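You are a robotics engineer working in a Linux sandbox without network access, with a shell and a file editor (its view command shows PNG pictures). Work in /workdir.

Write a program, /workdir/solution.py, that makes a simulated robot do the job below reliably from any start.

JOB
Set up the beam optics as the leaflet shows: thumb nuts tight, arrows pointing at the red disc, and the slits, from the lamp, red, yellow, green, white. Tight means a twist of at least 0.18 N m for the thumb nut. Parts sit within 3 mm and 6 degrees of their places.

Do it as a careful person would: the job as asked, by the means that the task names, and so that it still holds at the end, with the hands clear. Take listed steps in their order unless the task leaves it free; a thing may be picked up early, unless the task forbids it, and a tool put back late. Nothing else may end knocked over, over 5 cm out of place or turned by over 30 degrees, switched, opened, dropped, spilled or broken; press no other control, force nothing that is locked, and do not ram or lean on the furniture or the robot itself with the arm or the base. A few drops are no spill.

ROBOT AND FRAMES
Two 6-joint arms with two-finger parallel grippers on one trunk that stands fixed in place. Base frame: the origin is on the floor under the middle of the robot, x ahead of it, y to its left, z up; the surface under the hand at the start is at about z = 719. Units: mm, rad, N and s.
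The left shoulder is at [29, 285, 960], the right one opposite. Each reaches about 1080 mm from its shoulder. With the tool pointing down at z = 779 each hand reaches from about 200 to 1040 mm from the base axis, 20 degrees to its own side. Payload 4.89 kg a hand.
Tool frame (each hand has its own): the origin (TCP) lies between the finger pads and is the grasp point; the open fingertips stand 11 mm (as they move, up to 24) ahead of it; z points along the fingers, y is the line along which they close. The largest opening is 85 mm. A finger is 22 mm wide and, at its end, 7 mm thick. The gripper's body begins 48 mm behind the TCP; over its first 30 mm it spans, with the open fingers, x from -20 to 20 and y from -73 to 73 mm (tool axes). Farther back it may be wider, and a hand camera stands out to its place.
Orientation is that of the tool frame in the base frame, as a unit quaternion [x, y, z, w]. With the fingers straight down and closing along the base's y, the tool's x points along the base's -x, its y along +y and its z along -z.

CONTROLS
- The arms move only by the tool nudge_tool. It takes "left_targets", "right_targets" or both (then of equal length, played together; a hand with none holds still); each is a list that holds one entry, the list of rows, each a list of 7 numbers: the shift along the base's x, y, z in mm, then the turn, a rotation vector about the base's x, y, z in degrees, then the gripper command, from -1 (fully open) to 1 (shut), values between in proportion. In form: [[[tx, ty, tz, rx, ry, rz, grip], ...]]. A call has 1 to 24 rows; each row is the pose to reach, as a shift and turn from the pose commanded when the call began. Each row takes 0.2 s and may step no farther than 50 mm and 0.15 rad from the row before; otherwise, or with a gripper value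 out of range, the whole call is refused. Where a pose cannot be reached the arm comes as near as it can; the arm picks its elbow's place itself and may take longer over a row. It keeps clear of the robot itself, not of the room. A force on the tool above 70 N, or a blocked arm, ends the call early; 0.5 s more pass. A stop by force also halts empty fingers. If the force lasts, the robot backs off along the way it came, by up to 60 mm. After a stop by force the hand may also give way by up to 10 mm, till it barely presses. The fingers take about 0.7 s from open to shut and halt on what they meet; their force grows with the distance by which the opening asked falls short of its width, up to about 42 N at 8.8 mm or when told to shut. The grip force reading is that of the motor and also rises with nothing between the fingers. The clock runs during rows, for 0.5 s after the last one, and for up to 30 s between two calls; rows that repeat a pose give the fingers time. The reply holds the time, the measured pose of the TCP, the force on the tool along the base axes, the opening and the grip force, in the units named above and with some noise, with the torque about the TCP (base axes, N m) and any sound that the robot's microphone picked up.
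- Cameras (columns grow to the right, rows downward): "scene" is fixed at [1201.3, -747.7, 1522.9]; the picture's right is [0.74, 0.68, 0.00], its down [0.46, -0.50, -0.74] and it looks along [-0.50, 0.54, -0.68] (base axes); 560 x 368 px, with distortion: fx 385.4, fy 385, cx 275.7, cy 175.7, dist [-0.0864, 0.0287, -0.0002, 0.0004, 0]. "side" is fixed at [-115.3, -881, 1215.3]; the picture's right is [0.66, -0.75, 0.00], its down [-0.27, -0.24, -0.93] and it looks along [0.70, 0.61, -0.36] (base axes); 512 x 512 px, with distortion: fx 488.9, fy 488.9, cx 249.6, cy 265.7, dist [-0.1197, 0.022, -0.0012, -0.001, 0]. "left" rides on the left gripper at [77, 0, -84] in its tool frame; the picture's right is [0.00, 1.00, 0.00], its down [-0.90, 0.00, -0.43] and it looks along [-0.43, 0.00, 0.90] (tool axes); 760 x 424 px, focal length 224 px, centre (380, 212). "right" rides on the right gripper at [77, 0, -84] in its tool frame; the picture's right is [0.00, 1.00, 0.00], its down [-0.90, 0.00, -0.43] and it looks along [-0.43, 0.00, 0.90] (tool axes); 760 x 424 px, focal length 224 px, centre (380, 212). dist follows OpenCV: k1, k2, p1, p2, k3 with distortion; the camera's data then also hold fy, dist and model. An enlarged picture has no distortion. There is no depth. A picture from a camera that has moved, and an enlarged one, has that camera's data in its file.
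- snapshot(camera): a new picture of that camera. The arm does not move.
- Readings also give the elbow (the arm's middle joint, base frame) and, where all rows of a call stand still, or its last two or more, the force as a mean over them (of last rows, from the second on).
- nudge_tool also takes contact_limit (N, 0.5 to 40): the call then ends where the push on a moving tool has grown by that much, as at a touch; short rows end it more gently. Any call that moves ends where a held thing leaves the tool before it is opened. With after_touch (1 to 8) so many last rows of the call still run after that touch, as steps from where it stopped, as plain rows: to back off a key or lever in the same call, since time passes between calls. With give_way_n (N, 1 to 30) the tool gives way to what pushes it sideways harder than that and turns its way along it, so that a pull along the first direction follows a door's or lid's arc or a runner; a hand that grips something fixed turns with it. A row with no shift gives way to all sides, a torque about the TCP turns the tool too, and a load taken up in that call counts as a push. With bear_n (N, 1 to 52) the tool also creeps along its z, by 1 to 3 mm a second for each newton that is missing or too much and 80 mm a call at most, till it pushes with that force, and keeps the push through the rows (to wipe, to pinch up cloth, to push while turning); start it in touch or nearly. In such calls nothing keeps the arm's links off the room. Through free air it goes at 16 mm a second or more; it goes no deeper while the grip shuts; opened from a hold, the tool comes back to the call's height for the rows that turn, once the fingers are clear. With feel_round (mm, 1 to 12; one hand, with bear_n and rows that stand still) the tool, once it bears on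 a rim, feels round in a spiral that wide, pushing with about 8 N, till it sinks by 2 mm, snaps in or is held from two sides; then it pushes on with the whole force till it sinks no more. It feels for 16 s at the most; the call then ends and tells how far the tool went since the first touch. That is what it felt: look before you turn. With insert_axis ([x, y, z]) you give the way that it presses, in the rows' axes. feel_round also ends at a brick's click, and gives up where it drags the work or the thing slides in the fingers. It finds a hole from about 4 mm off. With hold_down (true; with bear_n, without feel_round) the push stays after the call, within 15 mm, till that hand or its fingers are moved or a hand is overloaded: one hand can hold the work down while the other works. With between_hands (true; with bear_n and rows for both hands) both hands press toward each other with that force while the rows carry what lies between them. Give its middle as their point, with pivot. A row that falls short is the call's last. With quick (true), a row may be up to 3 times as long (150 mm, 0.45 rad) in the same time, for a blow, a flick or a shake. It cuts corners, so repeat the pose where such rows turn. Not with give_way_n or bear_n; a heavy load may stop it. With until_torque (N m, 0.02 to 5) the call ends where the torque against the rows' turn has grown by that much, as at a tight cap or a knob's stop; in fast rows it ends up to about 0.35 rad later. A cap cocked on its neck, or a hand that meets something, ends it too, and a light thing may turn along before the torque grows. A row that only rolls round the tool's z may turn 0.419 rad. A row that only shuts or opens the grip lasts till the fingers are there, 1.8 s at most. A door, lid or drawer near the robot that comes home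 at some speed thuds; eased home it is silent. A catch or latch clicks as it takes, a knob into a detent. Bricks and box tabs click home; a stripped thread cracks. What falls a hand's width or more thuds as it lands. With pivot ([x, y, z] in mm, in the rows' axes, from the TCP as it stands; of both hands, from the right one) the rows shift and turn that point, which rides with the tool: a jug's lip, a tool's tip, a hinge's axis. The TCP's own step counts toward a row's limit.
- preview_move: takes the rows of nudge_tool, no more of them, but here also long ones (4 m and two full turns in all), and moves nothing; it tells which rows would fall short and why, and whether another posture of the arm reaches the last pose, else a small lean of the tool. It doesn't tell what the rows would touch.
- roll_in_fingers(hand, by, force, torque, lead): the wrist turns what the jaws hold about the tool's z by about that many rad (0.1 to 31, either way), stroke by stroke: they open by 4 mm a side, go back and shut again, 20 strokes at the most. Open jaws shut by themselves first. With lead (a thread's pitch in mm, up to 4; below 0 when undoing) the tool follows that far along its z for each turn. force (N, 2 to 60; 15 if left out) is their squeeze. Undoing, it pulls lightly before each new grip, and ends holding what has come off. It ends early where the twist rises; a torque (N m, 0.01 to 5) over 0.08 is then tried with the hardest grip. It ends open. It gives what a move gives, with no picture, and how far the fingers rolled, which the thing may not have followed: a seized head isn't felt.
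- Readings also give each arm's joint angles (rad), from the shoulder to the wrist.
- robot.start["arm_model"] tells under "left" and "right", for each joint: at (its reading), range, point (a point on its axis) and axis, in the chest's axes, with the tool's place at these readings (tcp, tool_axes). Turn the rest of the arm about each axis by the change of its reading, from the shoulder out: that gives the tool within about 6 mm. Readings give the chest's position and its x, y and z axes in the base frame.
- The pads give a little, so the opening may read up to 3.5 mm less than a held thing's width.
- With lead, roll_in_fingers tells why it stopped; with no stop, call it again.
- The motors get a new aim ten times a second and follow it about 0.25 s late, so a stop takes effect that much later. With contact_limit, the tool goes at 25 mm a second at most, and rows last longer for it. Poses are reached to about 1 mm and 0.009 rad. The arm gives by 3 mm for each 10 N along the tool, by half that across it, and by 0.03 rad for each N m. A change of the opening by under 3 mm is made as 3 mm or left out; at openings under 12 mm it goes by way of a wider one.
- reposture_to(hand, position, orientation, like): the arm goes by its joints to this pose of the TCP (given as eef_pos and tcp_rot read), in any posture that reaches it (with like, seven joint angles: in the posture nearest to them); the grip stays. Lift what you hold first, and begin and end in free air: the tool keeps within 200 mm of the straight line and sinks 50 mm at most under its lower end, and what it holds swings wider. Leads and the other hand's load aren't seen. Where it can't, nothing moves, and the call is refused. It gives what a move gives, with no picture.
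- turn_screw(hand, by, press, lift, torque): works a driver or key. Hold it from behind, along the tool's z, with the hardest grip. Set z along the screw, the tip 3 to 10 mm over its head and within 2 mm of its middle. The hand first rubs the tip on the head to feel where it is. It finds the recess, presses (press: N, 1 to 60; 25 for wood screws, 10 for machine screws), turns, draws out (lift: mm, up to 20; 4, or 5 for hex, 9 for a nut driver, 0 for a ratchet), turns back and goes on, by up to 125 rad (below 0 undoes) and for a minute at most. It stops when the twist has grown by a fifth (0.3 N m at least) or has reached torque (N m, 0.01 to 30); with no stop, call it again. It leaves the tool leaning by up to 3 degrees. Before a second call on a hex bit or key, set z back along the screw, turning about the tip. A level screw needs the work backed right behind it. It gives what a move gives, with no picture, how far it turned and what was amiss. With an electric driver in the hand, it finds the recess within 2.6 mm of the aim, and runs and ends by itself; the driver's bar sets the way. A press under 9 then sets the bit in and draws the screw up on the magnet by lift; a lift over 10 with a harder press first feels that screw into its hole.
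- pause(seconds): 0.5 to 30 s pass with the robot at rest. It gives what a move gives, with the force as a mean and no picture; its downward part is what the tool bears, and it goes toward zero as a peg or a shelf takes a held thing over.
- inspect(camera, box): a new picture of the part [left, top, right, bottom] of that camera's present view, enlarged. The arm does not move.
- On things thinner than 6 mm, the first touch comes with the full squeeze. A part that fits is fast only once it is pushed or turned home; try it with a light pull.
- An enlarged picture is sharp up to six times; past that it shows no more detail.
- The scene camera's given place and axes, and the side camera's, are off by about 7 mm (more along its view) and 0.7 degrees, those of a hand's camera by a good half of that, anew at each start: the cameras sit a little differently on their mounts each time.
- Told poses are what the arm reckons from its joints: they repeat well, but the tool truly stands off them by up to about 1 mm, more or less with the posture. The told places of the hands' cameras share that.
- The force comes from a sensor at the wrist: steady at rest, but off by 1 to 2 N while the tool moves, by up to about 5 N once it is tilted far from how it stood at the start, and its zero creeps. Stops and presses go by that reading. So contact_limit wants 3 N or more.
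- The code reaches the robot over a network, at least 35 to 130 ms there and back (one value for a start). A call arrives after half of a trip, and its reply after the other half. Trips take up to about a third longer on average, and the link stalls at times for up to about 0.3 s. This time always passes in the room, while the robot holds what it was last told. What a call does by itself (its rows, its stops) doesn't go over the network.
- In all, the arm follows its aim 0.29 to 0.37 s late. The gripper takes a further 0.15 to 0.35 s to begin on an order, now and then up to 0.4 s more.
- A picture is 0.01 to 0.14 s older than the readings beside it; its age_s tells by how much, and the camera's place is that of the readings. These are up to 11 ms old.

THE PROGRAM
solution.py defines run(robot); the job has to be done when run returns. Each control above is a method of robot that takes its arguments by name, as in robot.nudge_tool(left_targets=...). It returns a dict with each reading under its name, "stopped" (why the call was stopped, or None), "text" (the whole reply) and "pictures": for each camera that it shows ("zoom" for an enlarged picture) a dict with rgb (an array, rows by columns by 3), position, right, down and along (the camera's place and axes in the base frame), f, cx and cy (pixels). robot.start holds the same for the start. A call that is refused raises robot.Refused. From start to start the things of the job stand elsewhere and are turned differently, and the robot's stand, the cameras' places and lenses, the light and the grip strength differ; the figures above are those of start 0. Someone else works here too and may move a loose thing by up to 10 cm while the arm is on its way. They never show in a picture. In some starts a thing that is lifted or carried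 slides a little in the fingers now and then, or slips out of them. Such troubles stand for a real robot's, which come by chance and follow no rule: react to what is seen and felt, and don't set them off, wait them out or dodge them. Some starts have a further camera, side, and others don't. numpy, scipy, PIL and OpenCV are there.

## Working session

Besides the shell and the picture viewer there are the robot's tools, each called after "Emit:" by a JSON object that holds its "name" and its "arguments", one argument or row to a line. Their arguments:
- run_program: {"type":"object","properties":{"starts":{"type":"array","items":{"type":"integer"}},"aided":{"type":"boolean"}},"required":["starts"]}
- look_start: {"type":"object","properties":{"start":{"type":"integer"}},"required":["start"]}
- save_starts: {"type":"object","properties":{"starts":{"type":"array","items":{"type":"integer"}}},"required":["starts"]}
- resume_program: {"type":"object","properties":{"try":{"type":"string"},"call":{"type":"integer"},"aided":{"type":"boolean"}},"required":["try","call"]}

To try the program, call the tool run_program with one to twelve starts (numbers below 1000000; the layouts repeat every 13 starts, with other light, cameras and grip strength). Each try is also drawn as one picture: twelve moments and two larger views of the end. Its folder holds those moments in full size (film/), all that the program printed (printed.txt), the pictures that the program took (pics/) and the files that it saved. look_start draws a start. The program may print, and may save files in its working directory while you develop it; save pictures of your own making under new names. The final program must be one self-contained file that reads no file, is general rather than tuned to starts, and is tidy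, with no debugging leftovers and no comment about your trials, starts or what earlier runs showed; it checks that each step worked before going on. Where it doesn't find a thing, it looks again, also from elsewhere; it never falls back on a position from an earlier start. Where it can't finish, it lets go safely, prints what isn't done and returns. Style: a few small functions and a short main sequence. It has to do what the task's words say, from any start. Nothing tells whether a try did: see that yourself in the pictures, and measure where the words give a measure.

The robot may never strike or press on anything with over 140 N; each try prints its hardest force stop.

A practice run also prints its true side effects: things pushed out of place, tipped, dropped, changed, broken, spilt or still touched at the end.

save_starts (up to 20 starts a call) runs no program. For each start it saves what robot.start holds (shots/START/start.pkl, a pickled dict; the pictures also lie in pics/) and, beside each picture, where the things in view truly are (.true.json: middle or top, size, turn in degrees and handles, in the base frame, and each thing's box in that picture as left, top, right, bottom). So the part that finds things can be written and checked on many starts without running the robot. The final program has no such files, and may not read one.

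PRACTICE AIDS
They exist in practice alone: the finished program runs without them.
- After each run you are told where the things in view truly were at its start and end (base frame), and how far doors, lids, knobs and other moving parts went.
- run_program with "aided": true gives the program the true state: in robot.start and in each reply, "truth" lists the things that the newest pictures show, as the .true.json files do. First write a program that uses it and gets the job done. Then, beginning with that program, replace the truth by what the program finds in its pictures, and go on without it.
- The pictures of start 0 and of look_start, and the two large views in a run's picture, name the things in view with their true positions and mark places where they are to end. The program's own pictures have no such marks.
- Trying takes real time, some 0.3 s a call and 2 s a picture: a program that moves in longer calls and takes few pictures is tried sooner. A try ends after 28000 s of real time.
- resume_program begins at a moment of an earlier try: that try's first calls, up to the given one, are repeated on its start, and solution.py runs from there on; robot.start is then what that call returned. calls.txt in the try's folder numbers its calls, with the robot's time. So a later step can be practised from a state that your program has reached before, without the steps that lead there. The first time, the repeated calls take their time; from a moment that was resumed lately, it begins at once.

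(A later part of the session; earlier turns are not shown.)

```bash
cd /workdir; cat dev/p1_geom.py dev/p2_vision.py
```

```text
"""Sets up the beam optics on their rail, in the order of the leaflet.

Parts are found by fitting edge models to pictures from the hand cameras. A small planner picks the arm
and the grasp, with a stop on the table where a part has to be turned over or passed to the other arm.
Lengths are in mm and angles in degrees; a pose is a 4 x 4 matrix.
"""
import itertools
from collections import namedtuple
from dataclasses import dataclass, field
from functools import cached_property, lru_cache
from operator import itemgetter

import cv2
import numpy as np
from numpy.linalg import inv, norm
from scipy import ndimage
from scipy.optimize import least_squares
from scipy.spatial import ConvexHull
from scipy.spatial.transform import Rotation

X, Y, Z = np.eye(3)
first = itemgetter(0)


class Trouble(Exception):
    """A step did not work out."""


# ---------------------------------------------------------------- poses

def shift(*offset):
    T = np.eye(4)
    T[:3, 3] = np.ravel(offset)
    return T


def spin(rotvec, about=(0, 0, 0)):
    """A turn by a rotation vector in degrees, about a point."""
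    T = np.eye(4)
    T[:3, :3] = cv2.Rodrigues(np.radians(np.asarray(rotvec, float)))[0]
    T[:3, 3] = about - T[:3, :3] @ about
    return T


def placed(T, position):
    return shift(position - T[:3, 3]) @ T


def apply(T, points):
    return np.asarray(points) @ T[:3, :3].T + T[:3, 3]


def unit(v):
    return v / np.maximum(norm(v, axis=-1, keepdims=True), 1e-9)


def turn_between(A, B):
    """The rotation vector that takes pose A's axes to pose B's."""
    return Rotation.from_matrix(B[:3, :3] @ A[:3, :3].T).as_rotvec(degrees=True)


def angle(a, b):
    return np.degrees(np.arctan2(norm(np.cross(a, b)), np.dot(a, b)))


def swing(a, b):
    """The shortest rotation vector that takes direction a to direction b."""
    return unit(np.cross(a, b) + 1e-8 * X) * angle(a, b)


# ---------------------------------------------------------------- shapes

class Solid:
    """A convex body."""

    def __init__(self, corners, planes=None, painted=True):
        self.corners, self.painted = np.asarray(corners, float), painted
        self.planes = np.unique(ConvexHull(corners).equations.round(4), axis=0) if planes is None else planes

    def moved(self, T, scale):
        normals = self.planes[:, :3] @ T[:3, :3].T
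        planes = np.column_stack([normals, self.planes[:, 3] * scale - normals @ T[:3, 3]])
        return Solid(apply(T, self.corners * scale), planes, self.painted)

    def distance(self, points):
        return (points @ self.planes[:, :3].T + self.planes[:, 3]).max(-1)

    def hides(self, points, eye, margin):
        near = points @ self.planes[:, :3].T + self.planes[:, 3] - margin
        rate = eye @ self.planes[:, :3].T + self.planes[:, 3] - margin - near
        crossing = -near / np.where(rate == 0, 1e-9, rate)
        enter, leave = np.where(rate < 0, crossing, 0).max(1), np.where(rate < 0, 1, crossing).min(1)
        return np.maximum(enter, 0) < np.minimum(leave, 1)


@dataclass
class Shape:
    """Solids, and samples of their edges: point, direction and, along a round wall, the wall's normal."""
    solids: list = field(default_factory=list)
    edges: np.ndarray = field(default_factory=lambda: np.zeros((0, 9)))

    def __add__(self, other):
        return Shape(self.solids + other.solids, np.vstack([self.edges, other.edges]))

    def moved(self, T=np.eye(4), scale=1.0):
        R, e = T[:3, :3], self.edges
        return Shape([s.moved(T, scale) for s in self.solids],
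                     np.hstack([apply(T, e[:, :3] * scale), e[:, 3:6] @ R.T, e[:, 6:] @ R.T]))

    def corners(self):
        return np.vstack([s.corners for s in self.solids])

    def distance(self, points):
        return np.min([s.distance(points) for s in self.solids], axis=0)

    def hides(self, points, eye, margin):
        hidden = np.zeros(len(points), bool)
        for solid in self.solids:
            hidden |= solid.hides(points, eye, margin)
        return hidden

    def edges_seen(self, eye):
        sight = unit(eye - self.edges[:, :3])
        edges = self.edges[(abs((sight * self.edges[:, 6:]).sum(1)) < np.sin(np.pi / SIDES))
                           & (abs((sight * self.edges[:, 3:6]).sum(1)) < 0.95)]
        return edges[~self.hides(edges[:, :3], eye, -0.15)]


SIDES = 32


def line(a, b, normal=(0, 0, 0), step=2.0):
    a, b = np.asarray(a, float), np.asarray(b, float)
    count = int(norm(b - a) / step)
    along = (np.arange(count)[:, None] + 0.5) / max(count, 1)
    return Shape([], np.hstack([a + along * (b - a), np.tile([*unit(b - a), *normal], (count, 1))]))


def outline(corners, step=2.0):
    return sum((line(a, b, step=step) for a, b in zip(corners, np.roll(corners, -1, 0))), Shape())


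def rectangle(length, width, z, x=0.0):
    return np.array([[x + i * length / 2, j * width / 2, z] for i, j in ((1, 1), (-1, 1), (-1, -1), (1, -1))])


def polygon(radius, z, x=0.0, sides=SIDES):
    a = np.arange(sides) * 2 * np.pi / sides
    return np.column_stack([x + radius * np.cos(a), radius * np.sin(a), np.full(sides, z)])


def circle(radius, z, x=0.0):
    count = max(16, int(radius * 3.5))
    tangents = np.cross(Z, polygon(1, 0, 0, count))
    return Shape([], np.hstack([polygon(radius, z, x, count), tangents, np.zeros((count, 3))]))


def chamfered(low, high, foot, bevel):
    """Heights and insets of the rings of a body whose lower and upper edges may be chamfered."""
    return sorted({(low, foot), (low + foot, 0), (high - bevel, 0), (high, bevel)})


def block(length, width, low, high, x=0.0, foot=0.0, bevel=0.0, painted=True):
    rings = [rectangle(length - 2 * inset, width - 2 * inset, z, x) for z, inset in chamfered(low, high, foot, bevel)]
    uprights = map(line, rectangle(length, width, low + foot, x), rectangle(length, width, high - bevel, x))
    return sum([*map(outline, rings[bool(foot):]), *uprights], Shape([Solid(np.vstack(rings), painted=painted)]))


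def drum(radius, low, high, x=0.0, foot=0.0, bevel=0.0):
    rings = [(radius - inset, z, x) for z, inset in chamfered(low, high, foot, bevel)]
    wall = map(line, polygon(radius, low + foot, x), polygon(radius, high - bevel, x), polygon(1, 0))
    solid = Solid(np.vstack([polygon(*ring) for ring in rings]))
    return sum([*(circle(*ring) for ring in rings[bool(foot):]), *wall], Shape([solid]))


def on_face(drawing, x, z):
    """Stands a flat drawing up on the face at x, with its middle at height z."""
    return drawing.moved(shift(x, 0, z) @ spin(90 * Y))


def both_ends(shape):
    return shape + shape.moved(spin(180 * Z))


# ---------------------------------------------------------------- the kit, drawn at scale 1

RAIL_HEIGHT, KEY_X, STUD_X, STUD_TOP, SOCKET_X = 21.5, 124, 72, 25.5, 235
TABLE_LEVEL, LEAFLET_SLOPE = 719, 62
HOLE_X, POCKET_X, SLOT_X, TAB = 51.5, -52.2, (-23.5, 2.5), 9


def rail_shape():
    """The origin is the middle of the top face; x runs from the lamp to the sensor, y toward the leaflet."""
    plate = Shape(block(530, 72, -RAIL_HEIGHT, 0, painted=False).solids) + outline(rectangle(529.6, 71.6, 0), 4)
    socket = block(49.2, 53.4, 0, 13, SOCKET_X, bevel=1) + outline(rectangle(43, 47.1, 13, SOCKET_X))
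    end = socket + block(128, 12, 0, 4, KEY_X, bevel=1) + drum(2.95, 4, STUD_TOP, STUD_X, bevel=0.6)
    return plate + both_ends(end) + drum(16, 0, 11.4) + circle(8.7, 11.4)


def housing_shape():
    side = np.array([(-67.5, 22, 0), (67.5, 22, 0), (67.5, 22, TAB), (12.5, 22, TAB), (12.5, 22, 47.1), (-67.5, 22, 47.1)])
    edges = [outline(side), outline(side - 44 * Y), circle(3.5, TAB, HOLE_X)]
    edges += [line(corner, corner - 44 * Y) for corner in side]
    edges += [outline(rectangle(length, 30.8, 46.5, x)) for x, length in zip((POCKET_X, *SLOT_X), (20.8, 3.8, 3.8))]
    edges += [on_face(circle(7.8, 0), x, 33.2) for x in (-67.5, 12.5)]
    return sum(edges, Shape((block(80, 44, 0, 46.5, -27.5) + block(135, 44, 0, TAB)).solids))


def nut_shape():
    return drum(12.8, 6, 22) + drum(8.5, 0, 6) + circle(3.6, 22) + circle(3.6, 0)


def collimator_shape():
    return block(20, 30, 0, 50, foot=0.9, bevel=0.6) + both_ends(on_face(outline(rectangle(18, 20, 0)), 10, 13.4))


def card_shape(slit):
    blade = Shape(block(3, 30, 0, 32.3, painted=False).solids, block(3, 30, 0.9, 32.3).edges)
    return block(11.4, 29.5, 32.3, 53.7) + blade + both_ends(on_face(outline(rectangle(slit, 14, 0)), 1.5, 14))


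def lamp_shape():
    half = [(2, 9), (2, 3), (-14, 3)]
    arrow = [(x, y, 62) for x, y in [(16, 0)] + half + [(x, -y) for x, y in half[::-1]]]
    lens = on_face(circle(9.5, 0) + circle(6.8, 0), 21.7, 32)
    return block(40, 44, 0, 62, foot=0.9, bevel=1.5) + outline(arrow) + lens


def table_shape():
    return drum(28.5, 11, 25) + drum(7.5, 0, 11) + circle(26.2, 25)


def disc_shape():
    return drum(24.9, 0, 12, foot=0.7) + circle(12.5, 12)


def leaflet_shape():
    """The origin is the middle of the front edge of its foot; the printed panels lean back toward +y."""
    stand = Solid([(x, y, z) for x in (-210, 210) for y, z in ((0, 0), (141.3, 265.7), (193, 0))])
    lines = [line((x, 10, 0), (x, 275, 0), step=8) for x in (-203, -67.5, 67.5, 203)]
    lines += [line((-203, y, 0), (203, y, 0), step=8) for y in (10, 99.5, 187.5, 275)]
    face = sum(lines, outline(rectangle(420, 301, 0) + 150.5 * Y, 6))
    return Shape([stand]) + face.moved(spin(LEAFLET_SLOPE * X))


def fingertip(opening):
    """How far the fingertips stand ahead of the TCP: they swing on parallel links."""
    return np.sqrt(57.15 ** 2 - (opening / 2 - 5.2) ** 2) - 32.6


@lru_cache(None)
def hand_shape(opening):
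    """Pads, finger backs, linkage, palm, body, camera and wrist in the tool frame, each with eight corners."""
    def box(xs, ys, zs):
        return Solid(list(itertools.product(xs, ys, zs)))
    half, tip = opening / 2, fingertip(opening)
    finger = [box((-11, 11), (half, half + 7), (tip - 38, tip)), box((-8, 8), (half + 7, half + 13), (tip - 42, tip - 6))]
    link = Solid([(i * x, y, z) for i in (-1, 1) for x, ys, z in
                  ((23, (0, 60 + 0.3 * half), tip - 96), (15, (half, half + 30), tip - 42)) for y in ys])
    body = [box((-20, 20), (-40, 40), (-78, -48)), box((-56, 40), (-42, 42), (-130, -73)),
            box((40, 100), (-16, 16), (-130, -81)), box((-42, 42), (-42, 42), (-300, -130))]
    return both_ends(Shape(finger)) + both_ends(Shape([link])) + Shape(body)


# ---------------------------------------------------------------- pictures

HUES = {"red": (-30, 20), "orange": (2, 42), "yellow": (22, 80), "green": (105, 166), "teal": (166, 206),
        "blue": (206, 244), "purple": (244, 300)}


def camera_pose(picture):
    axes = np.column_stack([picture["right"], picture["down"], picture["along"]])
    return shift(picture["position"]) @ spin(Rotation.from_matrix(axes).as_rotvec(degrees=True))


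def white_point(picture):
    """A camera's colour cast, from the lighter half of a picture of the table."""
    pixels = np.float32(picture["rgb"]).reshape(-1, 3)
    light = np.median(pixels[pixels.min(1) >= np.median(pixels.min(1))], axis=0)
    return light / light.mean()


def sample(image, pixels):
    pixels = np.float32(pixels)
    return cv2.remap(image, pixels[..., 0], pixels[..., 1], cv2.INTER_LINEAR, borderMode=cv2.BORDER_REPLICATE)


@dataclass(eq=False)
class View:
    """A picture from a hand's camera, with that hand as something that may be in the way."""
    image: np.ndarray
    pose: np.ndarray
    f: float
    centre: np.ndarray
    hand: Shape

    @classmethod
    def taken(cls, picture, arm):
        hand = Shape(hand_shape(round(arm.read("opening"))).solids[:7]).moved(arm.pose())
        return cls(cv2.GaussianBlur(np.float32(picture["rgb"] / arm.white), (0, 0), 0.8),
                   camera_pose(picture) @ arm.mount, picture["f"], np.array([picture["cx"], picture["cy"]]) - 0.5, hand)

    @property
    def eye(self):
        return self.pose[:3, 3]

    def pixels(self, points):
        local = (points - self.eye) @ self.pose[:3, :3]
        return local[..., :2] / np.maximum(local[..., 2:], 1) * self.f + self.centre

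    def rays(self, pixels):
        flat = (pixels - self.centre) / self.f
        return unit(np.concatenate([flat, np.ones_like(flat[..., :1])], -1) @ self.pose[:3, :3].T)

    def at_height(self, pixels, z):
        rays = self.rays(pixels)
        return self.eye + rays * (z - self.eye[2]) / np.minimum(rays[..., 2:], -0.01)

    def frames(self, points):
        pixels = self.pixels(points)
        return ((pixels > 3) & (pixels < np.array(self.image.shape[1::-1]) - 4)).all(-1)

    def trace(self, shape, cover=None):
        """The shape's edge samples in sight, with their pixels and their directions in the picture."""
        edges = shape.edges_seen(self.eye)
        edges = edges[self.frames(edges[:, :3])]
        if cover is not None:
            edges = edges[~self.hand.hides(edges[:, :3], self.eye, 1.5) & ~cover.hides(edges[:, :3], self.eye, -0.5)]
        pixels = self.pixels(edges[:, :3])
        return edges, pixels, unit(self.pixels(edges[:, :3] + 0.1 * edges[:, 3:6]) - pixels)

    def matches(self, shape, reach, cover):
        """Edge samples in sight, and for each the normal of the plane through the eye and the picture's edge
        next to it; that normal is zero where the picture has no edge within reach."""
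        edges, pixels, along = self.trace(shape, cover)
        if not len(edges):
            return edges[:, :3], edges[:, :3]
        across = along[:, ::-1] * (1, -1)
        radius = max(2, int(reach * self.f / np.median(norm(edges[:, :3] - self.eye, axis=1))) + 1)
        steps = np.arange(-radius - 2, radius + 3)
        left, middle, right = (sample(self.image, pixels[:, None] + steps[:, None] * across[:, None] + k * along[:, None])
                               for k in (-1.5, 0, 1.5))
        profile = (left + middle + right) / 3
        slope = norm(profile[:, 2:] - profile[:, :-2], axis=2) / 2
        before, here, after = slope[:, :-2], slope[:, 1:-1], slope[:, 2:]
        peak = (here > before) & (here >= after) & (here > self.grain) & (here > 0.7 * norm(left - right, axis=2)[:, 2:-2])
        offset = steps[2:-2] + peak * 0.5 * (before - after) / np.minimum(before - 2 * here + after, -1e-6)
        best = np.arange(len(edges)), (peak * np.sqrt(here) * np.exp(-(offset / (0.7 * radius)) ** 2)).argmax(1)
        normals = unit(np.cross(self.rays(pixels + offset[best][:, None] * across), edges[:, 3:6]))
        return edges[:, :3], normals * peak[best][:, None]

    @cached_property
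    def grain(self):
        """The slope of brightness that noise seldom reaches."""
        return 1 + 1.3 * np.median(norm(self.image[::4, 2::4] - self.image[::4, :-2:4], axis=2))

    @cached_property
    def hsv(self):
        return cv2.split(cv2.cvtColor(self.image, cv2.COLOR_RGB2HSV))

    def mask(self, colour):
        hue, saturation, value = self.hsv
        if colour in HUES:
            low, high = HUES[colour]
            return ((hue - low) % 360 < high - low) & (saturation > 0.27) & (value > 25)
        light = (saturation < 0.27) & (value > 0.55 * np.percentile(value[::4, ::4], 75))
        return light if colour == "white" else ~light

    @cached_property
    def strokes(self):
        """Thin edges as a field of doubled directions, in which clutter cancels out."""
        dx, dy = (cv2.Sobel(self.image, cv2.CV_32F, *order) for order in ((1, 0), (0, 1)))
        thin = cv2.Canny(np.int16(dx), np.int16(dy), 6 * self.grain, 12 * self.grain, L2gradient=True) > 0
        doubled = unit(np.dstack([(dy * dy - dx * dx).sum(2), -2 * (dx * dy).sum(2)])) * thin[..., None]
        blurred = 3.3 * cv2.GaussianBlur(doubled, (0, 0), 1.3)
        return blurred / np.maximum(norm(blurred, axis=2, keepdims=True), 1)

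    def flattened(self, plane, half, step):
        """The same view, as seen square on to a plane's middle at so many mm a pixel."""
        pose = placed(plane @ spin(180 * X), self.eye)
        count, middle = int(half / step), apply(inv(pose), plane[:3, 3])
        flat = View(None, pose, middle[2] / step, count - middle[:2] / step, self.hand)
        grid = np.indices((2 * count + 1,) * 2).T
        flat.image = sample(self.image, self.pixels(self.eye + 100 * flat.rays(grid)))
        return flat


# ---------------------------------------------------------------- recognising

@dataclass(eq=False)
class Thing:
    """Something to be recognised; it looks the same in so many turns about its z, and ROUND means any."""
    name: str
    shape: Shape
    colour: str
    turns: int = 1
    pose: np.ndarray = None

    def at(self, T=None):
        return self.shape.moved(self.pose if T is None else T)

    @cached_property
    def bounds(self):
        return np.array([self.shape.corners().min(0), self.shape.corners().max(0)])

    def middle(self, T=None):
        return apply(self.pose if T is None else T, self.bounds.mean(0))

    @cached_property
    def radius(self):
        return norm(self.shape.corners() - self.bounds.mean(0), axis=1).max()


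def together(things):
    return sum((thing.at() for thing in things), Shape())


ROUND, TILE = 24, 200

# How firmly a fit keeps to the pose that it began with: along x, y and z, then about them.
FREE, LEVEL, UPRIGHT = 0.05 * np.eye(6), np.diag([0.05, 0.05, 0.05, 1e5, 1e5, 0.05]), np.diag([1, 1, 30, 1e5, 1e5, 10])
ON_TABLE, BETWEEN_PADS = np.diag([0.05, 0.05, 30, 30, 30, 0.05]), np.diag([2, 2, 2, 30, 0.5, 30])


def silhouette(view, solids):
    inside = np.zeros(view.image.shape[:2], np.float32)
    for solid in solids:
        corners = np.clip(view.pixels(solid.corners), -9000, 9000)
        cv2.fillConvexPoly(inside, cv2.convexHull(np.int32(16 * corners)), 1, shift=4)
    return inside


def grown(image, size):
    return cv2.dilate(image, np.ones((size, size)))


def stencil(view, shape, colour, known=Shape()):
    """Weights that add up to 1 over a colour's mask, where it fills the shape's silhouette and ends there."""
    inside = silhouette(view, [solid for solid in shape.solids if solid.painted or colour not in HUES])
    rim = (colour != "white") * (grown(inside, 7) - grown(inside, 3))
    return inside / max(inside.sum(), 1) - rim / max(rim.sum(), 1) * (1 - silhouette(view, known.solids))


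class Search:
    """Slides a thing's outline and colour over some views, within a plane and apart from what is known."""

    def __init__(self, thing, views, plane, radius, step, known=Shape()):
        self.thing, self.plane, self.step, self.reach = thing, plane, step, int(radius / step)
        self.views = [view.flattened(plane, radius + 1.1 * thing.radius + 4 * step, step) for view in views]
        self.layers = [np.dstack([view.strokes, view.mask(thing.colour)]).astype(np.float32) for view in self.views]
        for view, layers in zip(self.views, self.layers):
            layers[grown(silhouette(view, [solid for solid in known.solids if solid.painted]), 5) > 0] = 0

    def scores(self, T):
        shape, total, r = self.thing.at(T), 0, self.reach
        for view, layers in zip(self.views, self.layers):
            _, pixels, along = view.trace(shape)
            (x, y), (column, row) = along.T, np.int32(pixels.round()).T
            template = np.zeros_like(layers)
            np.add.at(template, (row, column), np.column_stack([x * x - y * y, 2 * x * y, 0 * x]) / (len(x) + 10))
            template[..., 2] = 0.5 * stencil(view, shape, self.thing.colour)
            total += cv2.matchTemplate(layers, template[r:-r, r:-r], cv2.TM_CCORR)
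        return total / len(self.views)

    def slide(self, T):
        """The best score, and the pose shifted to where it has that."""
        T = shift(-self.plane[:3, :2] @ apply(inv(self.plane), self.thing.middle(T))[:2]) @ T
        _, score, _, at = cv2.minMaxLoc(self.scores(T))
        return score, shift(self.plane[:3, :2] @ ((np.array(at) - self.reach) * (self.step, -self.step))) @ T

    def ranked(self, poses):
        return sorted(map(self.slide, poses), key=first, reverse=True)


def fit(shape, T, views, reaches=(3, 2, 1.5, 1, 0.7), cover=Shape(), stiffness=FREE):
    """Moves a pose until the shape's edges lie on those of the pictures."""
    start, own_middle = T, shape.edges[:, :3].mean(0)
    for reach in reaches:
        middle, moved, slopes, gaps = apply(T, own_middle), shape.moved(T), [], []
        for view in views:
            points, normals = view.matches(moved, reach, cover)
            slopes.append(np.hstack([normals, np.radians(np.cross(points - middle, normals))]))
            gaps.append(((points - view.eye) * normals).sum(1))
        slopes, gaps, step = np.vstack(slopes), np.concatenate(gaps), np.zeros(6)
        drift = np.concatenate([middle - apply(start, own_middle), turn_between(start, T)])
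        for softness in (1.0, 0.6, 0.4, 0.4):
            weighted = slopes.T / (1 + ((gaps + slopes @ step) / (softness * reach)) ** 2) ** 2
            step = -np.linalg.solve(weighted @ slopes + stiffness, weighted @ gaps + stiffness @ drift)
        T = shift(step[:3]) @ spin(step[3:], middle) @ T
    return T


def support(shape, views, cover, tolerance=0.8):
    """How many of the shape's edge samples the pictures bear out, and how many are in sight."""
    found = []
    for view in views:
        points, normals = view.matches(shape, tolerance, cover)
        found.extend(normals.any(1) & (abs(((points - view.eye) * normals).sum(1)) < tolerance))
    return sum(found), len(found)


Match = namedtuple("Match", "evidence likeness pose")
NO_MATCH = Match(-np.inf, 0, None)


def judged(thing, T, views, cover):
    """How well views bear out the edges and the colour of a thing in a pose: as a sum, and as a share."""
    shape, plane = thing.at(T), shift(thing.middle(T))
    flats = [view.flattened(plane, 1.3 * thing.radius + 5, 1) for view in views]
    tint = max((stencil(flat, shape, thing.colour, cover) * flat.mask(thing.colour)).sum() for flat in flats)
    weight = np.clip(tint / 0.7, 0, 1) ** 2
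    found, count = support(shape, views, cover)
    return Match(weight * (found - 0.4 * count), weight * found / (count + 20), T)


def resting(thing, spot, step=15, leans=(0 * Z,)):
    """The poses in which a thing may lie, or lean on something, with its middle over a spot."""
    for down in (-Z, Z, X, Y, -X, -Y)[:{1: 6, 2: 4, ROUND: 3}[thing.turns]]:
        for yaw, lean in itertools.product(np.arange(0, 360 / thing.turns if down[2] else 360, step), leans):
            T = spin(yaw * Z) @ spin(lean) @ spin(swing(down, -Z)) @ shift(-thing.bounds.mean(0))
            yield shift(spot - apply(T, thing.shape.corners())[:, 2].min() * Z) @ T


def lookalikes(thing, T):
    """The poses in which a thing takes up nearly the same box."""
    size, kept = np.ptp(thing.bounds, axis=0), {}
    for turn in sorted(Rotation.create_group("O"), key=Rotation.magnitude):
        R = turn.as_matrix().round()
        if abs(abs(R) @ size - size).max() < 5:
            front = {1: R[:, 0], 2: abs(R[:, 0]), ROUND: ()}[thing.turns]
            kept.setdefault((*R[:, 2], *front), T @ spin(turn.as_rotvec(degrees=True), thing.bounds.mean(0)))
    return list(kept.values())


def climb(search, best):
    """Lifts and tips a scored pose for as long as that suits the views better."""
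    for _ in range(7):
        changes = [spin(6 * axis, search.thing.middle(best[1])) for axis in (X, Y, Z)] + [shift(0, 0, 3)]
        better = search.ranked(way @ best[1] for change in changes for way in (change, inv(change)))[0]
        if better[0] < best[0] + 0.003:
            break
        best = better
    return best[1]


def apart(thing, found, count, gap):
    """The best few of some scored poses that keep a gap between them."""
    kept = []
    for item in sorted(found, key=first, reverse=True):
        if len(kept) < count and all(norm(thing.middle(item[1]) - thing.middle(T)) > gap for _, T in kept):
            kept.append(item)
    return kept


def glimpses(thing, spot, radius, view, known, leans=(0 * Z,)):
    """Scored rough poses of a thing round a spot on the table, from one view."""
    plane, step = shift(spot + 0.5 * np.ptp(thing.bounds, axis=0).min() * Z), np.clip(thing.radius / 22, 1.3, 2.5)
    search = Search(thing, [view], plane, radius, step, known)
    coloured = search.layers[0][..., 2].sum() * step ** 2
    return search.ranked(resting(thing, spot, leans=leans)) if coloured > 0.15 * thing.radius ** 2 else []


def polished(thing, T, views, cover, stiffness=FREE):
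    return judged(thing, fit(thing.shape, T, views, (3, 3, 2, 2, 1.5, 1, 0.7), cover, stiffness), views, cover)


def recognise(thing, spot, radius, views, known):
    """The best match for a thing: in its last known pose, or else lying or leaning round a spot on the table."""
    def best_of(poses):
        matches = [polished(thing, T, views, known) for T in poses]
        return max([NO_MATCH] + [m for m in matches if thing.at(m.pose).corners()[:, 2].min() > spot[2] - 5], key=first)

    def search_near(T):
        return Search(thing, views, shift(thing.middle(T)), 24, np.clip(thing.radius / 24, 1, 2))

    def best_way_round(T):
        if T is None:
            return NO_MATCH
        search = search_near(T)
        return best_of([T] + [search.ranked(shift(0, 0, z) @ twin for z in (0, -6, 6, 11))[0][1]
                              for twin in lookalikes(thing, T)])
    if not views:
        return NO_MATCH
    best = best_way_round(thing.pose)
    for enough, leans in ((0.8, [0 * Z]), (0.7, polygon(18, 0, sides=6))):
        rough = glimpses(thing, spot, radius, views[0], known, leans) if best.likeness < enough else []
        if rough:
            search = search_near(rough[0][1])
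            rough = search.ranked(shift(0, 0, z) @ T for _, T in rough[:8 + 5 * len(leans)] for z in (0, 10, 20))
            best = max(best, best_way_round(best_of(climb(search, found) for found in rough[:3]).pose), key=first)
    return best


def seek(thing, tiles, known):
    """The best match for a thing in views of tiles of the table."""
    found = []
    for spot, view in tiles:
        for score, T in apart(thing, glimpses(thing, spot, 0.6 * TILE, view, known), 4, 3):
            T = fit(thing.shape, T, [view], (3, 2, 1), known, 3 * FREE)
            found.append((score + judged(thing, T, [view], known).likeness, T))
    matches = [NO_MATCH]
    for _, T in apart(thing, found, 4, thing.radius):
        spot, corners = np.append(thing.middle(T)[:2], tiles[0][0][2]), thing.at(T).corners()
        views = [view for _, view in tiles if view.frames(corners).mean() > 0.7]
        views.sort(key=lambda view: angle(view.eye - spot, Z) - 100 * view.frames(corners).mean())
        matches.append(recognise(thing, spot, 0.6 * thing.radius, views[:3], known))
        if matches[-1].likeness > 0.7:
            break
    return max(matches, key=lambda match: match.likeness)


def ridges(views, spot, half, known):
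    """Points along the rims of boards and racks round a spot, at the height where the views agree on them."""
    def steps(view, points, across):
        """How sharply it gets brighter across some points, and how bright it is there."""
        grey = np.log(view.image.mean(2) + 10)
        far_low, low, high, far_high = (sample(grey, view.pixels(points + k * across)) for k in (-2.4, -0.8, 0.8, 2.4))
        covered = sample(grown(silhouette(view, known.solids + view.hand.solids), 11), view.pixels(points)) > 0
        usual = np.median(sample(grey, view.pixels(ground[::8, ::8])))
        return (high - low - (far_high - far_low) / 3) * (view.frames(points) & ~covered), far_high - usual
    flat = views[0].flattened(shift(spot), half, 1)
    ground = flat.at_height(np.indices(flat.image.shape[:2]).T, spot[2])
    dy, dx = np.gradient(cv2.GaussianBlur(flat.image.mean(2), (0, 0), 0.7))
    thin = cv2.Canny(np.int16(20 * dx), np.int16(20 * dy), 30, 60, L2gradient=True) > 0
    thin[0, 0] = True
    levels, across = spot[2] + np.arange(-5.0, 76), unit(np.dstack([dx, -dy, 0 * dx])[thin])
    points = flat.at_height(np.argwhere(thin)[:, None, ::-1], levels[:, None])
    (sharp, bright), *others = (steps(view, points, across[:, None]) for view in views)
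    votes = np.mean([np.sqrt(np.clip(s / np.maximum(sharp, 0.02), 0, 1)) * np.exp(-((b - bright) / 0.2) ** 2)
                     for s, b in others], axis=0)
    points, votes, across = (a[(sharp[:, 5] > 0.045) & (bright[:, 5] > -0.12)] for a in (points, votes, across))
    gaps = points[:, None, 5] - points[:, 5]
    in_line = (norm(gaps, axis=2) < 15) & (abs((gaps * across).sum(2)) < 1.5) & (across @ across.T > 0.95)
    pooled = in_line @ votes / np.maximum(in_line.sum(1, keepdims=True), 12)
    rims, sure = points[np.arange(len(points)), (pooled - levels / 400).argmax(1)], pooled.max(1) > 0.35
    return np.vstack([(rims + inward * across)[sure] for inward in (0.5, 4, 8)])
```

```bash
cd /workdir; cat dev/p3_arm.py dev/p4_bench.py dev/p5_find.py
```

```text
# ---------------------------------------------------------------- arms

class Link:
    """The robot and its newest readings."""

    def __init__(self, robot):
        self.robot, self.state = robot, dict(robot.start)

    def __call__(self, control, **arguments):
        try:
            reply = getattr(self.robot, control)(**arguments)
        except self.robot.Refused as refusal:
            raise Trouble(f"{control} was refused: {refusal}") from None
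        self.state.update(reply)
        CALLS.append((control, reply.get("clock"), reply.get("stopped"), [reply.get(h + "_contact_force") for h in ("left", "right")], reply.get("text", "").split("chest axes")[-1].partition("\n")[2]))  # DEBUG
        return reply


class Arm:
    def __init__(self, link, name):
        self.link, self.name = link, name
        model = link.state["arm_model"][name]
        point, across = np.array(model["point"]), np.array(model["axis"][1])
        self.base = point[0] + link.state["chest position"]
        self.offset = (point[6] - point[0]) @ across
        self.upper, self.fore = (norm(np.cross(point[b] - point[a], across)) for a, b in ((1, 3), (3, 4)))
        self.wrist = abs((point[6] - point[5]) @ model["axis"][5])
        self.hand = abs((model["tcp"] - point[5]) @ model["axis"][6])
        self.camera = inv(self.pose()) @ camera_pose(link.state["pictures"][name])
        self.mount, self.white = np.eye(4), white_point(link.state["pictures"][name])
        self.asked, self.load = 85.0, None

    def read(self, reading):
        return self.link.state[f"{self.name}_{reading}"]

    def pose(self):
        return shift(self.read("eef_pos")) @ spin(Rotation.from_quat(self.read("tcp_rot")).as_rotvec(degrees=True))

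    def bringing(self, T):
        """The tool pose that has the load in a pose."""
        return T @ inv(self.load.pose) @ self.pose()

    def wrist_of(self, T):
        """For tool poses: the wrist's place, the arm's forward direction, and the tool's x at zero roll."""
        z = T[..., :3, 2]
        centre = T[..., :3, 3] - self.hand * z - self.base
        radius = np.maximum(norm(centre[..., :2], axis=-1), 150)
        heading = np.arctan2(centre[..., 1], centre[..., 0]) - np.arcsin(self.offset / radius)
        forward = np.stack([np.cos(heading), np.sin(heading), 0 * heading], -1)
        back = unit(np.cross(np.cross(Z, forward), z))
        return centre + self.wrist * back, forward, back

    def roll(self, T):
        back = self.wrist_of(T)[2]
        return np.degrees(np.arctan2(-(T[..., :3, 1] * back).sum(-1), (T[..., :3, 0] * back).sum(-1)))

    def slack(self, T):
        """How far tool poses are from the arm being stretched out, and from its being folded up."""
        wrist, forward, _ = self.wrist_of(T)
        return self.upper + self.fore - 6 - norm(np.cross(wrist, np.cross(Z, forward)), axis=-1), \
            (wrist * forward).sum(-1) - 215

    def reaches(self, T):
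        across = np.minimum(*((T[..., 1, 3] - k * T[..., 1, 2]) * np.sign(self.base[1]) for k in (0, self.hand)))
        return (np.minimum(*self.slack(T)) > 0) & (abs(self.roll(T)) < 166) & (across > -0.5 * T[..., 0, 3])

    def drawn_in(self, T):
        """A pose, shifted as far as it takes to be well within reach."""
        for _ in range(4):
            stretched, folded = np.minimum(np.subtract(self.slack(T), 15), 0)
            T = shift((stretched - folded) * self.wrist_of(T)[1]) @ T
        return T

    def limbs(self, T):
        """Points along the middle of the wrist and the forearm."""
        wrist, forward, back = self.wrist_of(T)
        across = np.cross(Z, forward)
        end = wrist - self.offset * across
        span = np.minimum(norm(end, axis=-1, keepdims=True), self.upper + self.fore - 1)
        along = (span ** 2 + self.upper ** 2 - self.fore ** 2) / (2 * span)
        elbow = along * unit(end) + np.sqrt(np.maximum(self.upper ** 2 - along ** 2, 0)) * np.cross(unit(end), across)
        points = [wrist - 50 * back, wrist, (wrist + end) / 2] + [end + k * (elbow - end) for k in (0, 0.15, 0.3, 0.5)]
        return self.base + np.stack(points, -2)

    def route(self, start, goal, corners):
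        """Dense poses through some corners; the tool turns between the first and the last of them."""
        stops = np.array([start[:3, 3], *corners, goal[:3, 3]])
        legs = norm(np.diff(stops[1:-1], axis=0), axis=1) + 1
        share = np.concatenate([[0, 0], np.cumsum(legs) / legs.sum(), [1]])
        at, index = np.linspace(0, len(stops) - 1, 120 * (len(stops) - 1) + 1), np.arange(len(stops))
        k = np.interp(at, index, share)[:, None]
        T = np.tile(np.eye(4), (len(at), 1, 1))
        T[:, :3, 3] = np.column_stack([np.interp(at, index, column) for column in stops.T])
        T[:, :3, 2] = unit((1 - k) * start[:3, 2] + k * goal[:3, 2])
        stretched, folded = (np.minimum(s - min(s[0], s[-1], 0), 0) for s in self.slack(T))
        T[:, :3, 3] += (1.1 * stretched - folded)[:, None] * self.wrist_of(T)[1]
        roll, back = np.radians((1 - k) * self.roll(start) + k * self.roll(goal)), self.wrist_of(T)[2]
        T[:, :3, 0] = np.cos(roll) * back + np.sin(roll) * np.cross(T[:, :3, 2], back)
        T[:, :3, 1] = np.cross(T[:, :3, 2], T[:, :3, 0])
        return T

    def play(self, rows, **options):
        """Moves through poses, one per row. Returns why it was stopped, or None."""
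        for done in range(0, len(rows), 24):
            now = self.pose()
            targets = [[*(T[:3, 3] - now[:3, 3]), *turn_between(now, T), 1 - self.asked / 42.5]
                       for T in rows[done:done + 24]]
            reply = self.link("nudge_tool", **{f"{self.name}_targets": [np.round(targets, 3).tolist()]}, **options)
            if self.load:
                self.load.pose = self.pose() @ inv(now) @ self.load.pose
                if self.read("opening") < self.asked + 4:
                    self.load = None
                    print("  lost", reply["stopped"], self.read("opening"), self.asked)  # DEBUG
                    raise Trouble("it slipped out of the fingers")
            if reply["stopped"]:
                return reply["stopped"]
        return None

    def follow(self, route, step=42.0):
        """Plays a dense route in rows of even effort."""
        turns = Rotation.from_matrix(route[1:, :3, :3] @ route[:-1, :3, :3].transpose(0, 2, 1)).magnitude()
        effort = np.cumsum(np.maximum(norm(np.diff(route[:, :3, 3], axis=0), axis=1) / step, turns / 0.1))
        marks = np.linspace(0, effort[-1], int(effort[-1]) + 2)[1:-1]
        return self.play([*route[1 + np.searchsorted(effort, marks)], route[-1], route[-1]])

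    def move(self, goal, step=25.0, turn=7.0, **options):
        """Goes straight to a pose nearby, by so many mm and degrees a row."""
        now = self.pose()
        way, rotvec = goal[:3, 3] - now[:3, 3], turn_between(now, goal)
        count = int(max(norm(way) / step, norm(rotvec) / turn)) + 1
        shares = np.arange(1, count + 1) / count
        return self.play([shift(k * way) @ spin(k * rotvec, now[:3, 3]) @ now for k in shares], **options)

    def grip(self, opening):
        self.asked = float(np.clip(opening, 0, 85))
        self.play([self.pose()] * 3)
        return self.read("opening")

    def picture(self, spot=None, radius=0):
        """A view from the hand's camera, enlarged to the surroundings of a spot if one is given."""
        if spot is None:
            return View.taken(self.link("snapshot", camera=self.name)["pictures"][self.name], self)
        whole = self.link.robot.start["pictures"][self.name]
        size, local = np.array(whole["rgb"].shape[1::-1]), apply(inv(self.pose() @ self.camera @ self.mount), spot)
        half = size / 2 * np.clip(2 * radius * whole["f"] / local[2] / size[1], 1 / 6, 1)
        middle = np.clip(local[:2] / local[2] * whole["f"] + (whole["cx"], whole["cy"]), half, size - half)
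        box = np.round([*(middle - half), *(middle + half)]).astype(int).tolist()
        return View.taken(self.link("inspect", camera=self.name, box=box)["pictures"]["zoom"], self)

    def aimed(self, eye, target, roll=0.0, above=12.0):
        """The tool pose that has the camera at eye, with the target some degrees above the picture's middle."""
        along = unit(target - eye)
        outward = apply(spin(roll * Z), unit((target - self.base) * (1, 1, 0)))
        right = unit(np.cross(outward, along))
        T = shift(eye)
        T[:3, :3] = np.column_stack([right, np.cross(along, right), along])
        return T @ spin(-above * X) @ inv(self.camera)


# ---------------------------------------------------------------- keeping clear

CELL, MAP_CORNER, MAP_SIZE = 2.0, np.array([100.0, -1100.0]), (700, 1100)


def cells(points):
    index = np.clip(np.rint((points[..., :2] - MAP_CORNER) / CELL).astype(int), 0, np.subtract(MAP_SIZE, 1))
    return index[..., 0], index[..., 1]


def carried(poses, points):
    """Where points of the tool frame are in each of some tool poses."""
    return points @ poses[:, :3, :3].transpose(0, 2, 1) + poses[:, None, :3, 3]


@lru_cache(None)
def hand_points(opening):
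    """Lattices of points in the fingers, and in the rest of the hand."""
    shares = np.linspace((1, 0), (0, 1), 4)
    points = np.kron(np.kron(shares, shares), shares) @ [solid.corners for solid in hand_shape(opening).solids]
    return np.vstack(points[:4]), np.vstack(points[4:])


class Terrain:
    """A map of heights: the ground, and the tops of some shapes on it."""

    def __init__(self, ground, shape):
        self.heights, self.grown = ground.copy(), {}
        for solid in shape.solids:
            rows, columns = (np.arange(index.min(), index.max() + 1) for index in cells(solid.corners))
            grid = MAP_CORNER + CELL * np.dstack(np.meshgrid(rows, columns, indexing="ij"))
            upward = solid.planes[:, 2] + 1e-7
            z = -(grid @ solid.planes[:, :2].T + solid.planes[:, 3]) / upward
            top, under = z[..., upward > 0].min(-1), z[..., upward < 0].max(-1)
            patch = np.ix_(rows, columns)
            self.heights[patch] = np.maximum(self.heights[patch], top * (top > under))

    def over(self, points, margin):
        """How high the lowest of some points is above whatever lies within a margin of it."""
        if margin not in self.grown:
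            form = cv2.MORPH_ELLIPSE if margin < 10 else cv2.MORPH_RECT
            self.grown[margin] = cv2.dilate(self.heights, cv2.getStructuringElement(form, (margin + 1,) * 2))
        return (points[..., 2] - self.grown[margin][cells(points)]).min(-1)

    def clears(self, arm, poses, opening, margin):
        """Which of some tool poses keep the fingers a margin from everything, and the arm well away."""
        fingers, body = (carried(poses, points) for points in hand_points(round(opening)))
        return ((self.over(fingers, margin) > 1) & (self.over(body, margin + 6) > 5)
                & (self.over(arm.limbs(poses), 50) > 45))


class Bench:
    """The arms, and what is known of the table and the things on it."""

    def __init__(self, robot):
        self.link = Link(robot)
        self.arms = [Arm(self.link, name) for name in ("left", "right")]
        self.level, self.scale, self.rail, self.things, self.fitted = TABLE_LEVEL, 1.0, None, [], []
        self.relief = np.zeros(MAP_SIZE, np.float32)

    def others(self, *left_out):
        return together(thing for thing in self.things if thing.pose is not None and thing not in left_out)

    def terrain(self, *left_out):
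        return Terrain(self.relief + np.float32(self.level), self.others(*left_out))

    def note(self, points):
        """Remembers points on something that stands on the table."""
        points = points[points[:, 2] > self.level + 6]
        np.maximum.at(self.relief, cells(points), points[:, 2] - self.level)

    def park(self, arm):
        rest = shift(420, 1.45 * arm.base[1], TABLE_LEVEL + 340) @ spin(180 * Y)
        if norm((arm.pose() - rest)[:3, 3]) > 20:
            self.travel(arm, rest)

    def go(self, arm, goal):
        self.park(next(other for other in self.arms if other is not arm))
        self.travel(arm, goal)

    def travel(self, arm, goal):
        """Goes up, across and down, drawing back toward the robot where the leaflet is in the way."""
        start, terrain, routes = arm.pose(), self.terrain(arm.load), []
        lowest = max(start[2, 3], goal[2, 3], self.level + 140)
        for rise, back in itertools.product((0, 50, 110), (0, 100, 200, 320)):
            a, b = (np.array([*T[:2, 3], lowest + rise]) for T in (start, goal))
            front = max(a[0], b[0]) - back
            route = arm.route(start, goal, [a, *(np.minimum(c, (front, np.inf, np.inf)) for c in (a, b)), b])
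            tight = sum((~terrain.clears(arm, route[::4], max(arm.asked, arm.read("opening")), margin)).sum() * weight
                        for margin, weight in ((2, 100), (20, 2)))
            if arm.load:
                edges = apply(inv(start), arm.load.at().edges[::4, :3])
                tight += 20 * (terrain.over(carried(route[::4], edges), 20) < 15).sum()
            routes.append((tight + (rise + back) / 50, route))
        stopped = arm.follow(min(routes, key=first)[1])
        if stopped or norm((arm.pose() - goal)[:3, 3]) > 6:
            raise Trouble(f"the {arm.name} hand did not get there ({stopped})")

    def viewpoints(self, arm, spot, distance, count):
        """A cost, and tool poses that show a spot from as straight above as can be and from some sides."""
        options, terrain = [], self.terrain()
        for tilt, azimuth in [(0, 0), *itertools.product((15, 28, 40, 52), range(0, 360, 30))]:
            sight = apply(spin(azimuth * Z) @ spin(tilt * Y), Z)
            if terrain.over(spot + np.outer(np.arange(130, distance, 10), sight), 20) > 0:
                options += [(abs(roll) / 8 + more / 10 + 2 * max(tilt - 35, 0), sight,
                             arm.aimed(spot + (distance + more) * sight, spot, roll))
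                            for roll in (0, 70, -70) for more in (0, 110)]
        poses = np.reshape([T for _, _, T in options], (-1, 4, 4))
        free = arm.reaches(poses) & terrain.clears(arm, poses, 85, 20) & (poses[:, 2, 3] > self.level + 115)
        options, chosen = list(itertools.compress(options, free)), []
        for _ in range(count * bool(options)):
            chosen.append(min(((cost - spread(sight, [s for _, s, _ in chosen]), sight, T)
                               for cost, sight, T in options), key=first))
        return sum(map(first, chosen)) if chosen else np.inf, [T for _, _, T in chosen]

    def look(self, spot, radius, count=1, distance=260):
        """Views of a spot's surroundings, by the arm that gets the best ones."""
        plans = []
        for arm in self.arms:
            cost, poses = self.viewpoints(arm, spot, distance, count)
            plans.append((cost + norm(spot - arm.base) / 25 + norm(spot - arm.pose()[:3, 3]) / 50, arm, poses))
        _, arm, poses = min(plans, key=first)
        views = []
        for T in poses[::-1]:
            self.go(arm, T)
            views.insert(0, arm.picture(spot, radius))
        return views


def spread(sight, others):
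    """What a line of sight adds to those before it; the first had best be upright."""
    if len(others) < 2:
        return min(angle(sight, others[0]), 45) if others else -2 * angle(sight, Z)
    off_plane = abs(90 - angle(sight, np.cross(*others[:2])))
    return min(angle(sight, other) for other in others) + 0.3 * off_plane + 0.3 * angle(sight, others[-1])


# ---------------------------------------------------------------- finding the rail and the leaflet

def twist(x):
    return shift(x[:3]) @ spin(x[3:])


def find_rail(bench):
    """Places the rail roughly, from a wide picture by each hand."""
    for lean, sideways in ((15, 0.55), (25, 0.8), (5, 0.4)):
        views, found, plane = [], [], shift(800, 0, bench.level + RAIL_HEIGHT)
        for arm in bench.arms:
            bench.travel(arm, shift(600, sideways * arm.base[1], bench.level + 360) @ spin((180 - lean) * Y))
            views.append(arm.picture())
        for scale in (0.9, 0.95, 1.0, 1.05, 1.1):
            rail = Thing("rail", rail_shape().moved(scale=scale), "dark", 2)
            score, rail.pose = Search(rail, views, plane, 330, 5).ranked(
                plane @ spin(yaw * Z) for yaw in range(-130, -49, 2))[0]
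            found.append((score, scale, rail))
        score, bench.scale, rail = max(found, key=first)
        if score > 0.7:
            return rail
    raise Trouble("the rail was not found")


def sight_rail(bench, rail, arm):
    """From several sides: the camera's told pose, points on the rail, and the planes they were seen in."""
    side = -np.sign(arm.base[1])
    for x, eye, roll in ((150, (0, -200, 230), 0), (150, (140, -110, 260), 70), (150, (0, -60, 300), 0),
                         (150, (-140, -110, 260), -70), (60, (0, -150, 330), 0)):
        spot = apply(rail.pose, side * x * X)
        bench.go(arm, arm.drawn_in(arm.aimed(apply(rail.pose, side * x * X + eye), spot, roll)))
        view = arm.picture(spot, 130)
        guesses = (rail.pose @ shift(0, 0, z) @ spin(yaw * Z) for z in range(-24, 25, 12) for yaw in (-1.5, 0, 1.5))
        T = Search(rail, [view], rail.pose, 25, 2).ranked(guesses)[0][1]
        T = fit(rail.shape, T, [view], (4, 3, 2, 1.5, 1, 0.7))
        points, normals = view.matches(rail.at(T), 0.7, Shape())
        normals *= abs(((points - view.eye) * normals).sum(1, keepdims=True)) < 0.5
        yield view.pose, apply(inv(T), points) / bench.scale, normals @ view.pose[:3, :3]


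def calibrate(bench, rail):
    """Solves for both cameras' mounts, the rail's pose and the size of the kit."""
    sights = [list(sight_rail(bench, rail, arm)) for arm in bench.arms]

    def unpack(x):
        return (twist(x[:6]), twist(x[6:12])), rail.pose @ shift(x[12:15]) @ spin(x[15] * Z), x[16]

    def misfit(x):
        mounts, T, scale = unpack(x)
        gaps = [(apply(inv(told @ mount) @ T, scale * points) * normals).sum(1)
                for mount, seen in zip(mounts, sights) for told, points, normals in seen]
        return np.concatenate(gaps + [x[:12] * np.tile((0.3, 0.3, 0.15, 3, 3, 3), 2)])
    solved = least_squares(misfit, [0] * 16 + [bench.scale], loss="soft_l1", f_scale=0.5).x
    (bench.arms[0].mount, bench.arms[1].mount), rail.pose, bench.scale = unpack(solved)
    bench.level = rail.pose[2, 3] - RAIL_HEIGHT * bench.scale
    return Thing("rail", rail_shape().moved(scale=bench.scale), "dark", 2, rail.pose)


def find_rail_again(bench):
    """Catches up with a rail that has been moved, and with all that is fitted on it."""
    group, plane = [bench.rail] + bench.fitted, bench.rail.pose
    whole, views = Thing("rail", together(group), "dark"), bench.look(plane[:3, 3], 300, distance=400)
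    T = Search(whole, views, plane, 130, 3).ranked(spin(yaw * Z) for yaw in range(-30, 31))[0][1]
    T = fit(whole.shape, T, views, stiffness=UPRIGHT)
    for thing in group:
        thing.pose = T @ thing.pose


def track(bench, host, views):
    """Corrects the pose of a host, and of all that is fitted on it, by some close views."""
    group = [host] + [part for part in bench.fitted if host in (part.host, bench.rail)]
    shape, cover = together(group), bench.others(*group)
    T = fit(shape, np.eye(4), views, cover=cover, stiffness=UPRIGHT)
    found, count = support(shape.moved(T), views, cover)
    HOST[:] = [int(found), count, (apply(T, host.middle()) - host.middle()).round(1).tolist(), round(float(turn_between(np.eye(4), T)[2]), 1)]  # DEBUG
    if found < 0.35 * count:
        find_rail_again(bench)
        raise Trouble(f"the {host.name} was not where it had been")
    for thing in group:
        thing.pose = T @ thing.pose


def find_leaflet(bench):
    """One view shows where the leaflet is but for its size; that follows from its standing on the table."""
    leaflet, found = Thing("leaflet", leaflet_shape(), "white"), []
    guess = bench.rail.pose @ shift(0, 70, -RAIL_HEIGHT)
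    face = guess @ spin(LEAFLET_SLOPE * X) @ shift(0, 150, 0)
    arm = min(bench.arms, key=lambda a: norm(a.base - face[:3, 3]))
    for x in (0, -90, 90):
        bench.go(arm, arm.drawn_in(arm.aimed(apply(guess, (x, -260, 380)), face[:3, 3], above=24)))
        view = arm.picture()
        guesses = (guess @ shift(0, y, 0) @ spin(yaw * Z) for y in range(-80, 101, 10) for yaw in range(-12, 13, 3))
        found.append((*Search(leaflet, [view], face, 180, 3).ranked(guesses)[0], view))
        if found[-1][0] > 0.9:
            break
    _, T, view = max(found, key=first)
    T = fit(leaflet.shape, T, [view], (5, 3, 3, 2), stiffness=LEVEL)
    size = (view.eye[2] - bench.level - 4) / (view.eye[2] - T[2, 3])
    return Thing("leaflet", leaflet.shape.moved(scale=size), "white", 1, placed(T, view.eye + size * (T[:3, 3] - view.eye)))


# ---------------------------------------------------------------- finding the parts

def sweep(bench, things, middle, rows, columns):
    """Looks for some things in tiles of the table round a middle."""
    tiles = []
    for j in range(columns):
        for i in range(rows)[::1 - 2 * (j % 2)]:
            spot = np.append(middle[:2] + TILE * np.array([i - (rows - 1) / 2, j - (columns - 1) / 2]), bench.level)
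            tiles += [(spot, view) for view in bench.look(spot, 0.92 * TILE, distance=400)]
    for thing in things:
        thing.pose = None
    for thing in sorted(things, key=lambda t: (t.colour == "white", -t.radius)):
        match = seek(thing, tiles, bench.others())
        thing.pose = match.pose if match.likeness > 0.5 else None
        if match.likeness < 0.62 or len(things) == 1: print(f"  sweep {thing.name} {match.likeness:.2f}", describe(thing, match.pose))  # DEBUG


def survey(bench):
    sweep(bench, [t for t in bench.things[2:] if t not in bench.fitted], bench.rail.pose[:3, 3] - (85, 30, 0), 4, 7)


def examine(bench, part):
    """Looks closely at where a part should be, and notes what stands round it. Gives the views if they show it."""
    if part.pose is None:
        return None
    for _ in range(2):
        middle, known = part.middle(), bench.others(part)
        spot, views = np.append(middle[:2], bench.level), bench.look(middle, part.radius + 45, 3)
        record("examine", bench, part, views)  # DEBUG
        match = recognise(part, spot, 40, views, known)
        print(f"  examine {match.likeness:.2f}", describe(part, match.pose))  # DEBUG
        keep(part, match, views)  # DEBUG
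        if match.likeness < 0.4:
            return None
        part.pose = match.pose
        if norm(part.middle() - middle) < 18:
            break
    bench.relief[:] = 0
    bench.note(ridges(views, spot, part.radius + 50, bench.others()))
    return views if match.likeness > 0.55 else None


def locate(bench, part):
    """Views of a part: from where it was last, or else from round there, or else from anywhere on the table."""
    views = examine(bench, part)
    if not views and part.pose is not None:
        sweep(bench, [part], part.middle(), 2, 2)
        views = examine(bench, part)
    if not views:
        survey(bench)
        views = examine(bench, part)
    if not views:
        raise Trouble("it was not found")
    return views


def free_spot(bench):
    """The middle of a wide bare patch of the table, between the arms."""
    middle = np.array([580, 0, bench.level])
    flat = bench.look(middle, 300, distance=400)[0].flattened(shift(middle), 320, 2)
    ground = flat.at_height(np.indices(flat.image.shape[:2]).T, bench.level)
    bare = flat.mask("white") & (norm(flat.strokes, axis=2) < 0.3)
    room = 2 * ndimage.distance_transform_edt(bare & (bench.terrain().heights[cells(ground)] < bench.level + 2))
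    spot = ground.reshape(-1, 3)[(np.minimum(room, 120) - (norm(ground - middle, axis=2) / 35) ** 2).argmax()]
    dump(flat, [circle(60, 0).moved(shift(spot))], "free", bare)  # DEBUG
    return spot
```

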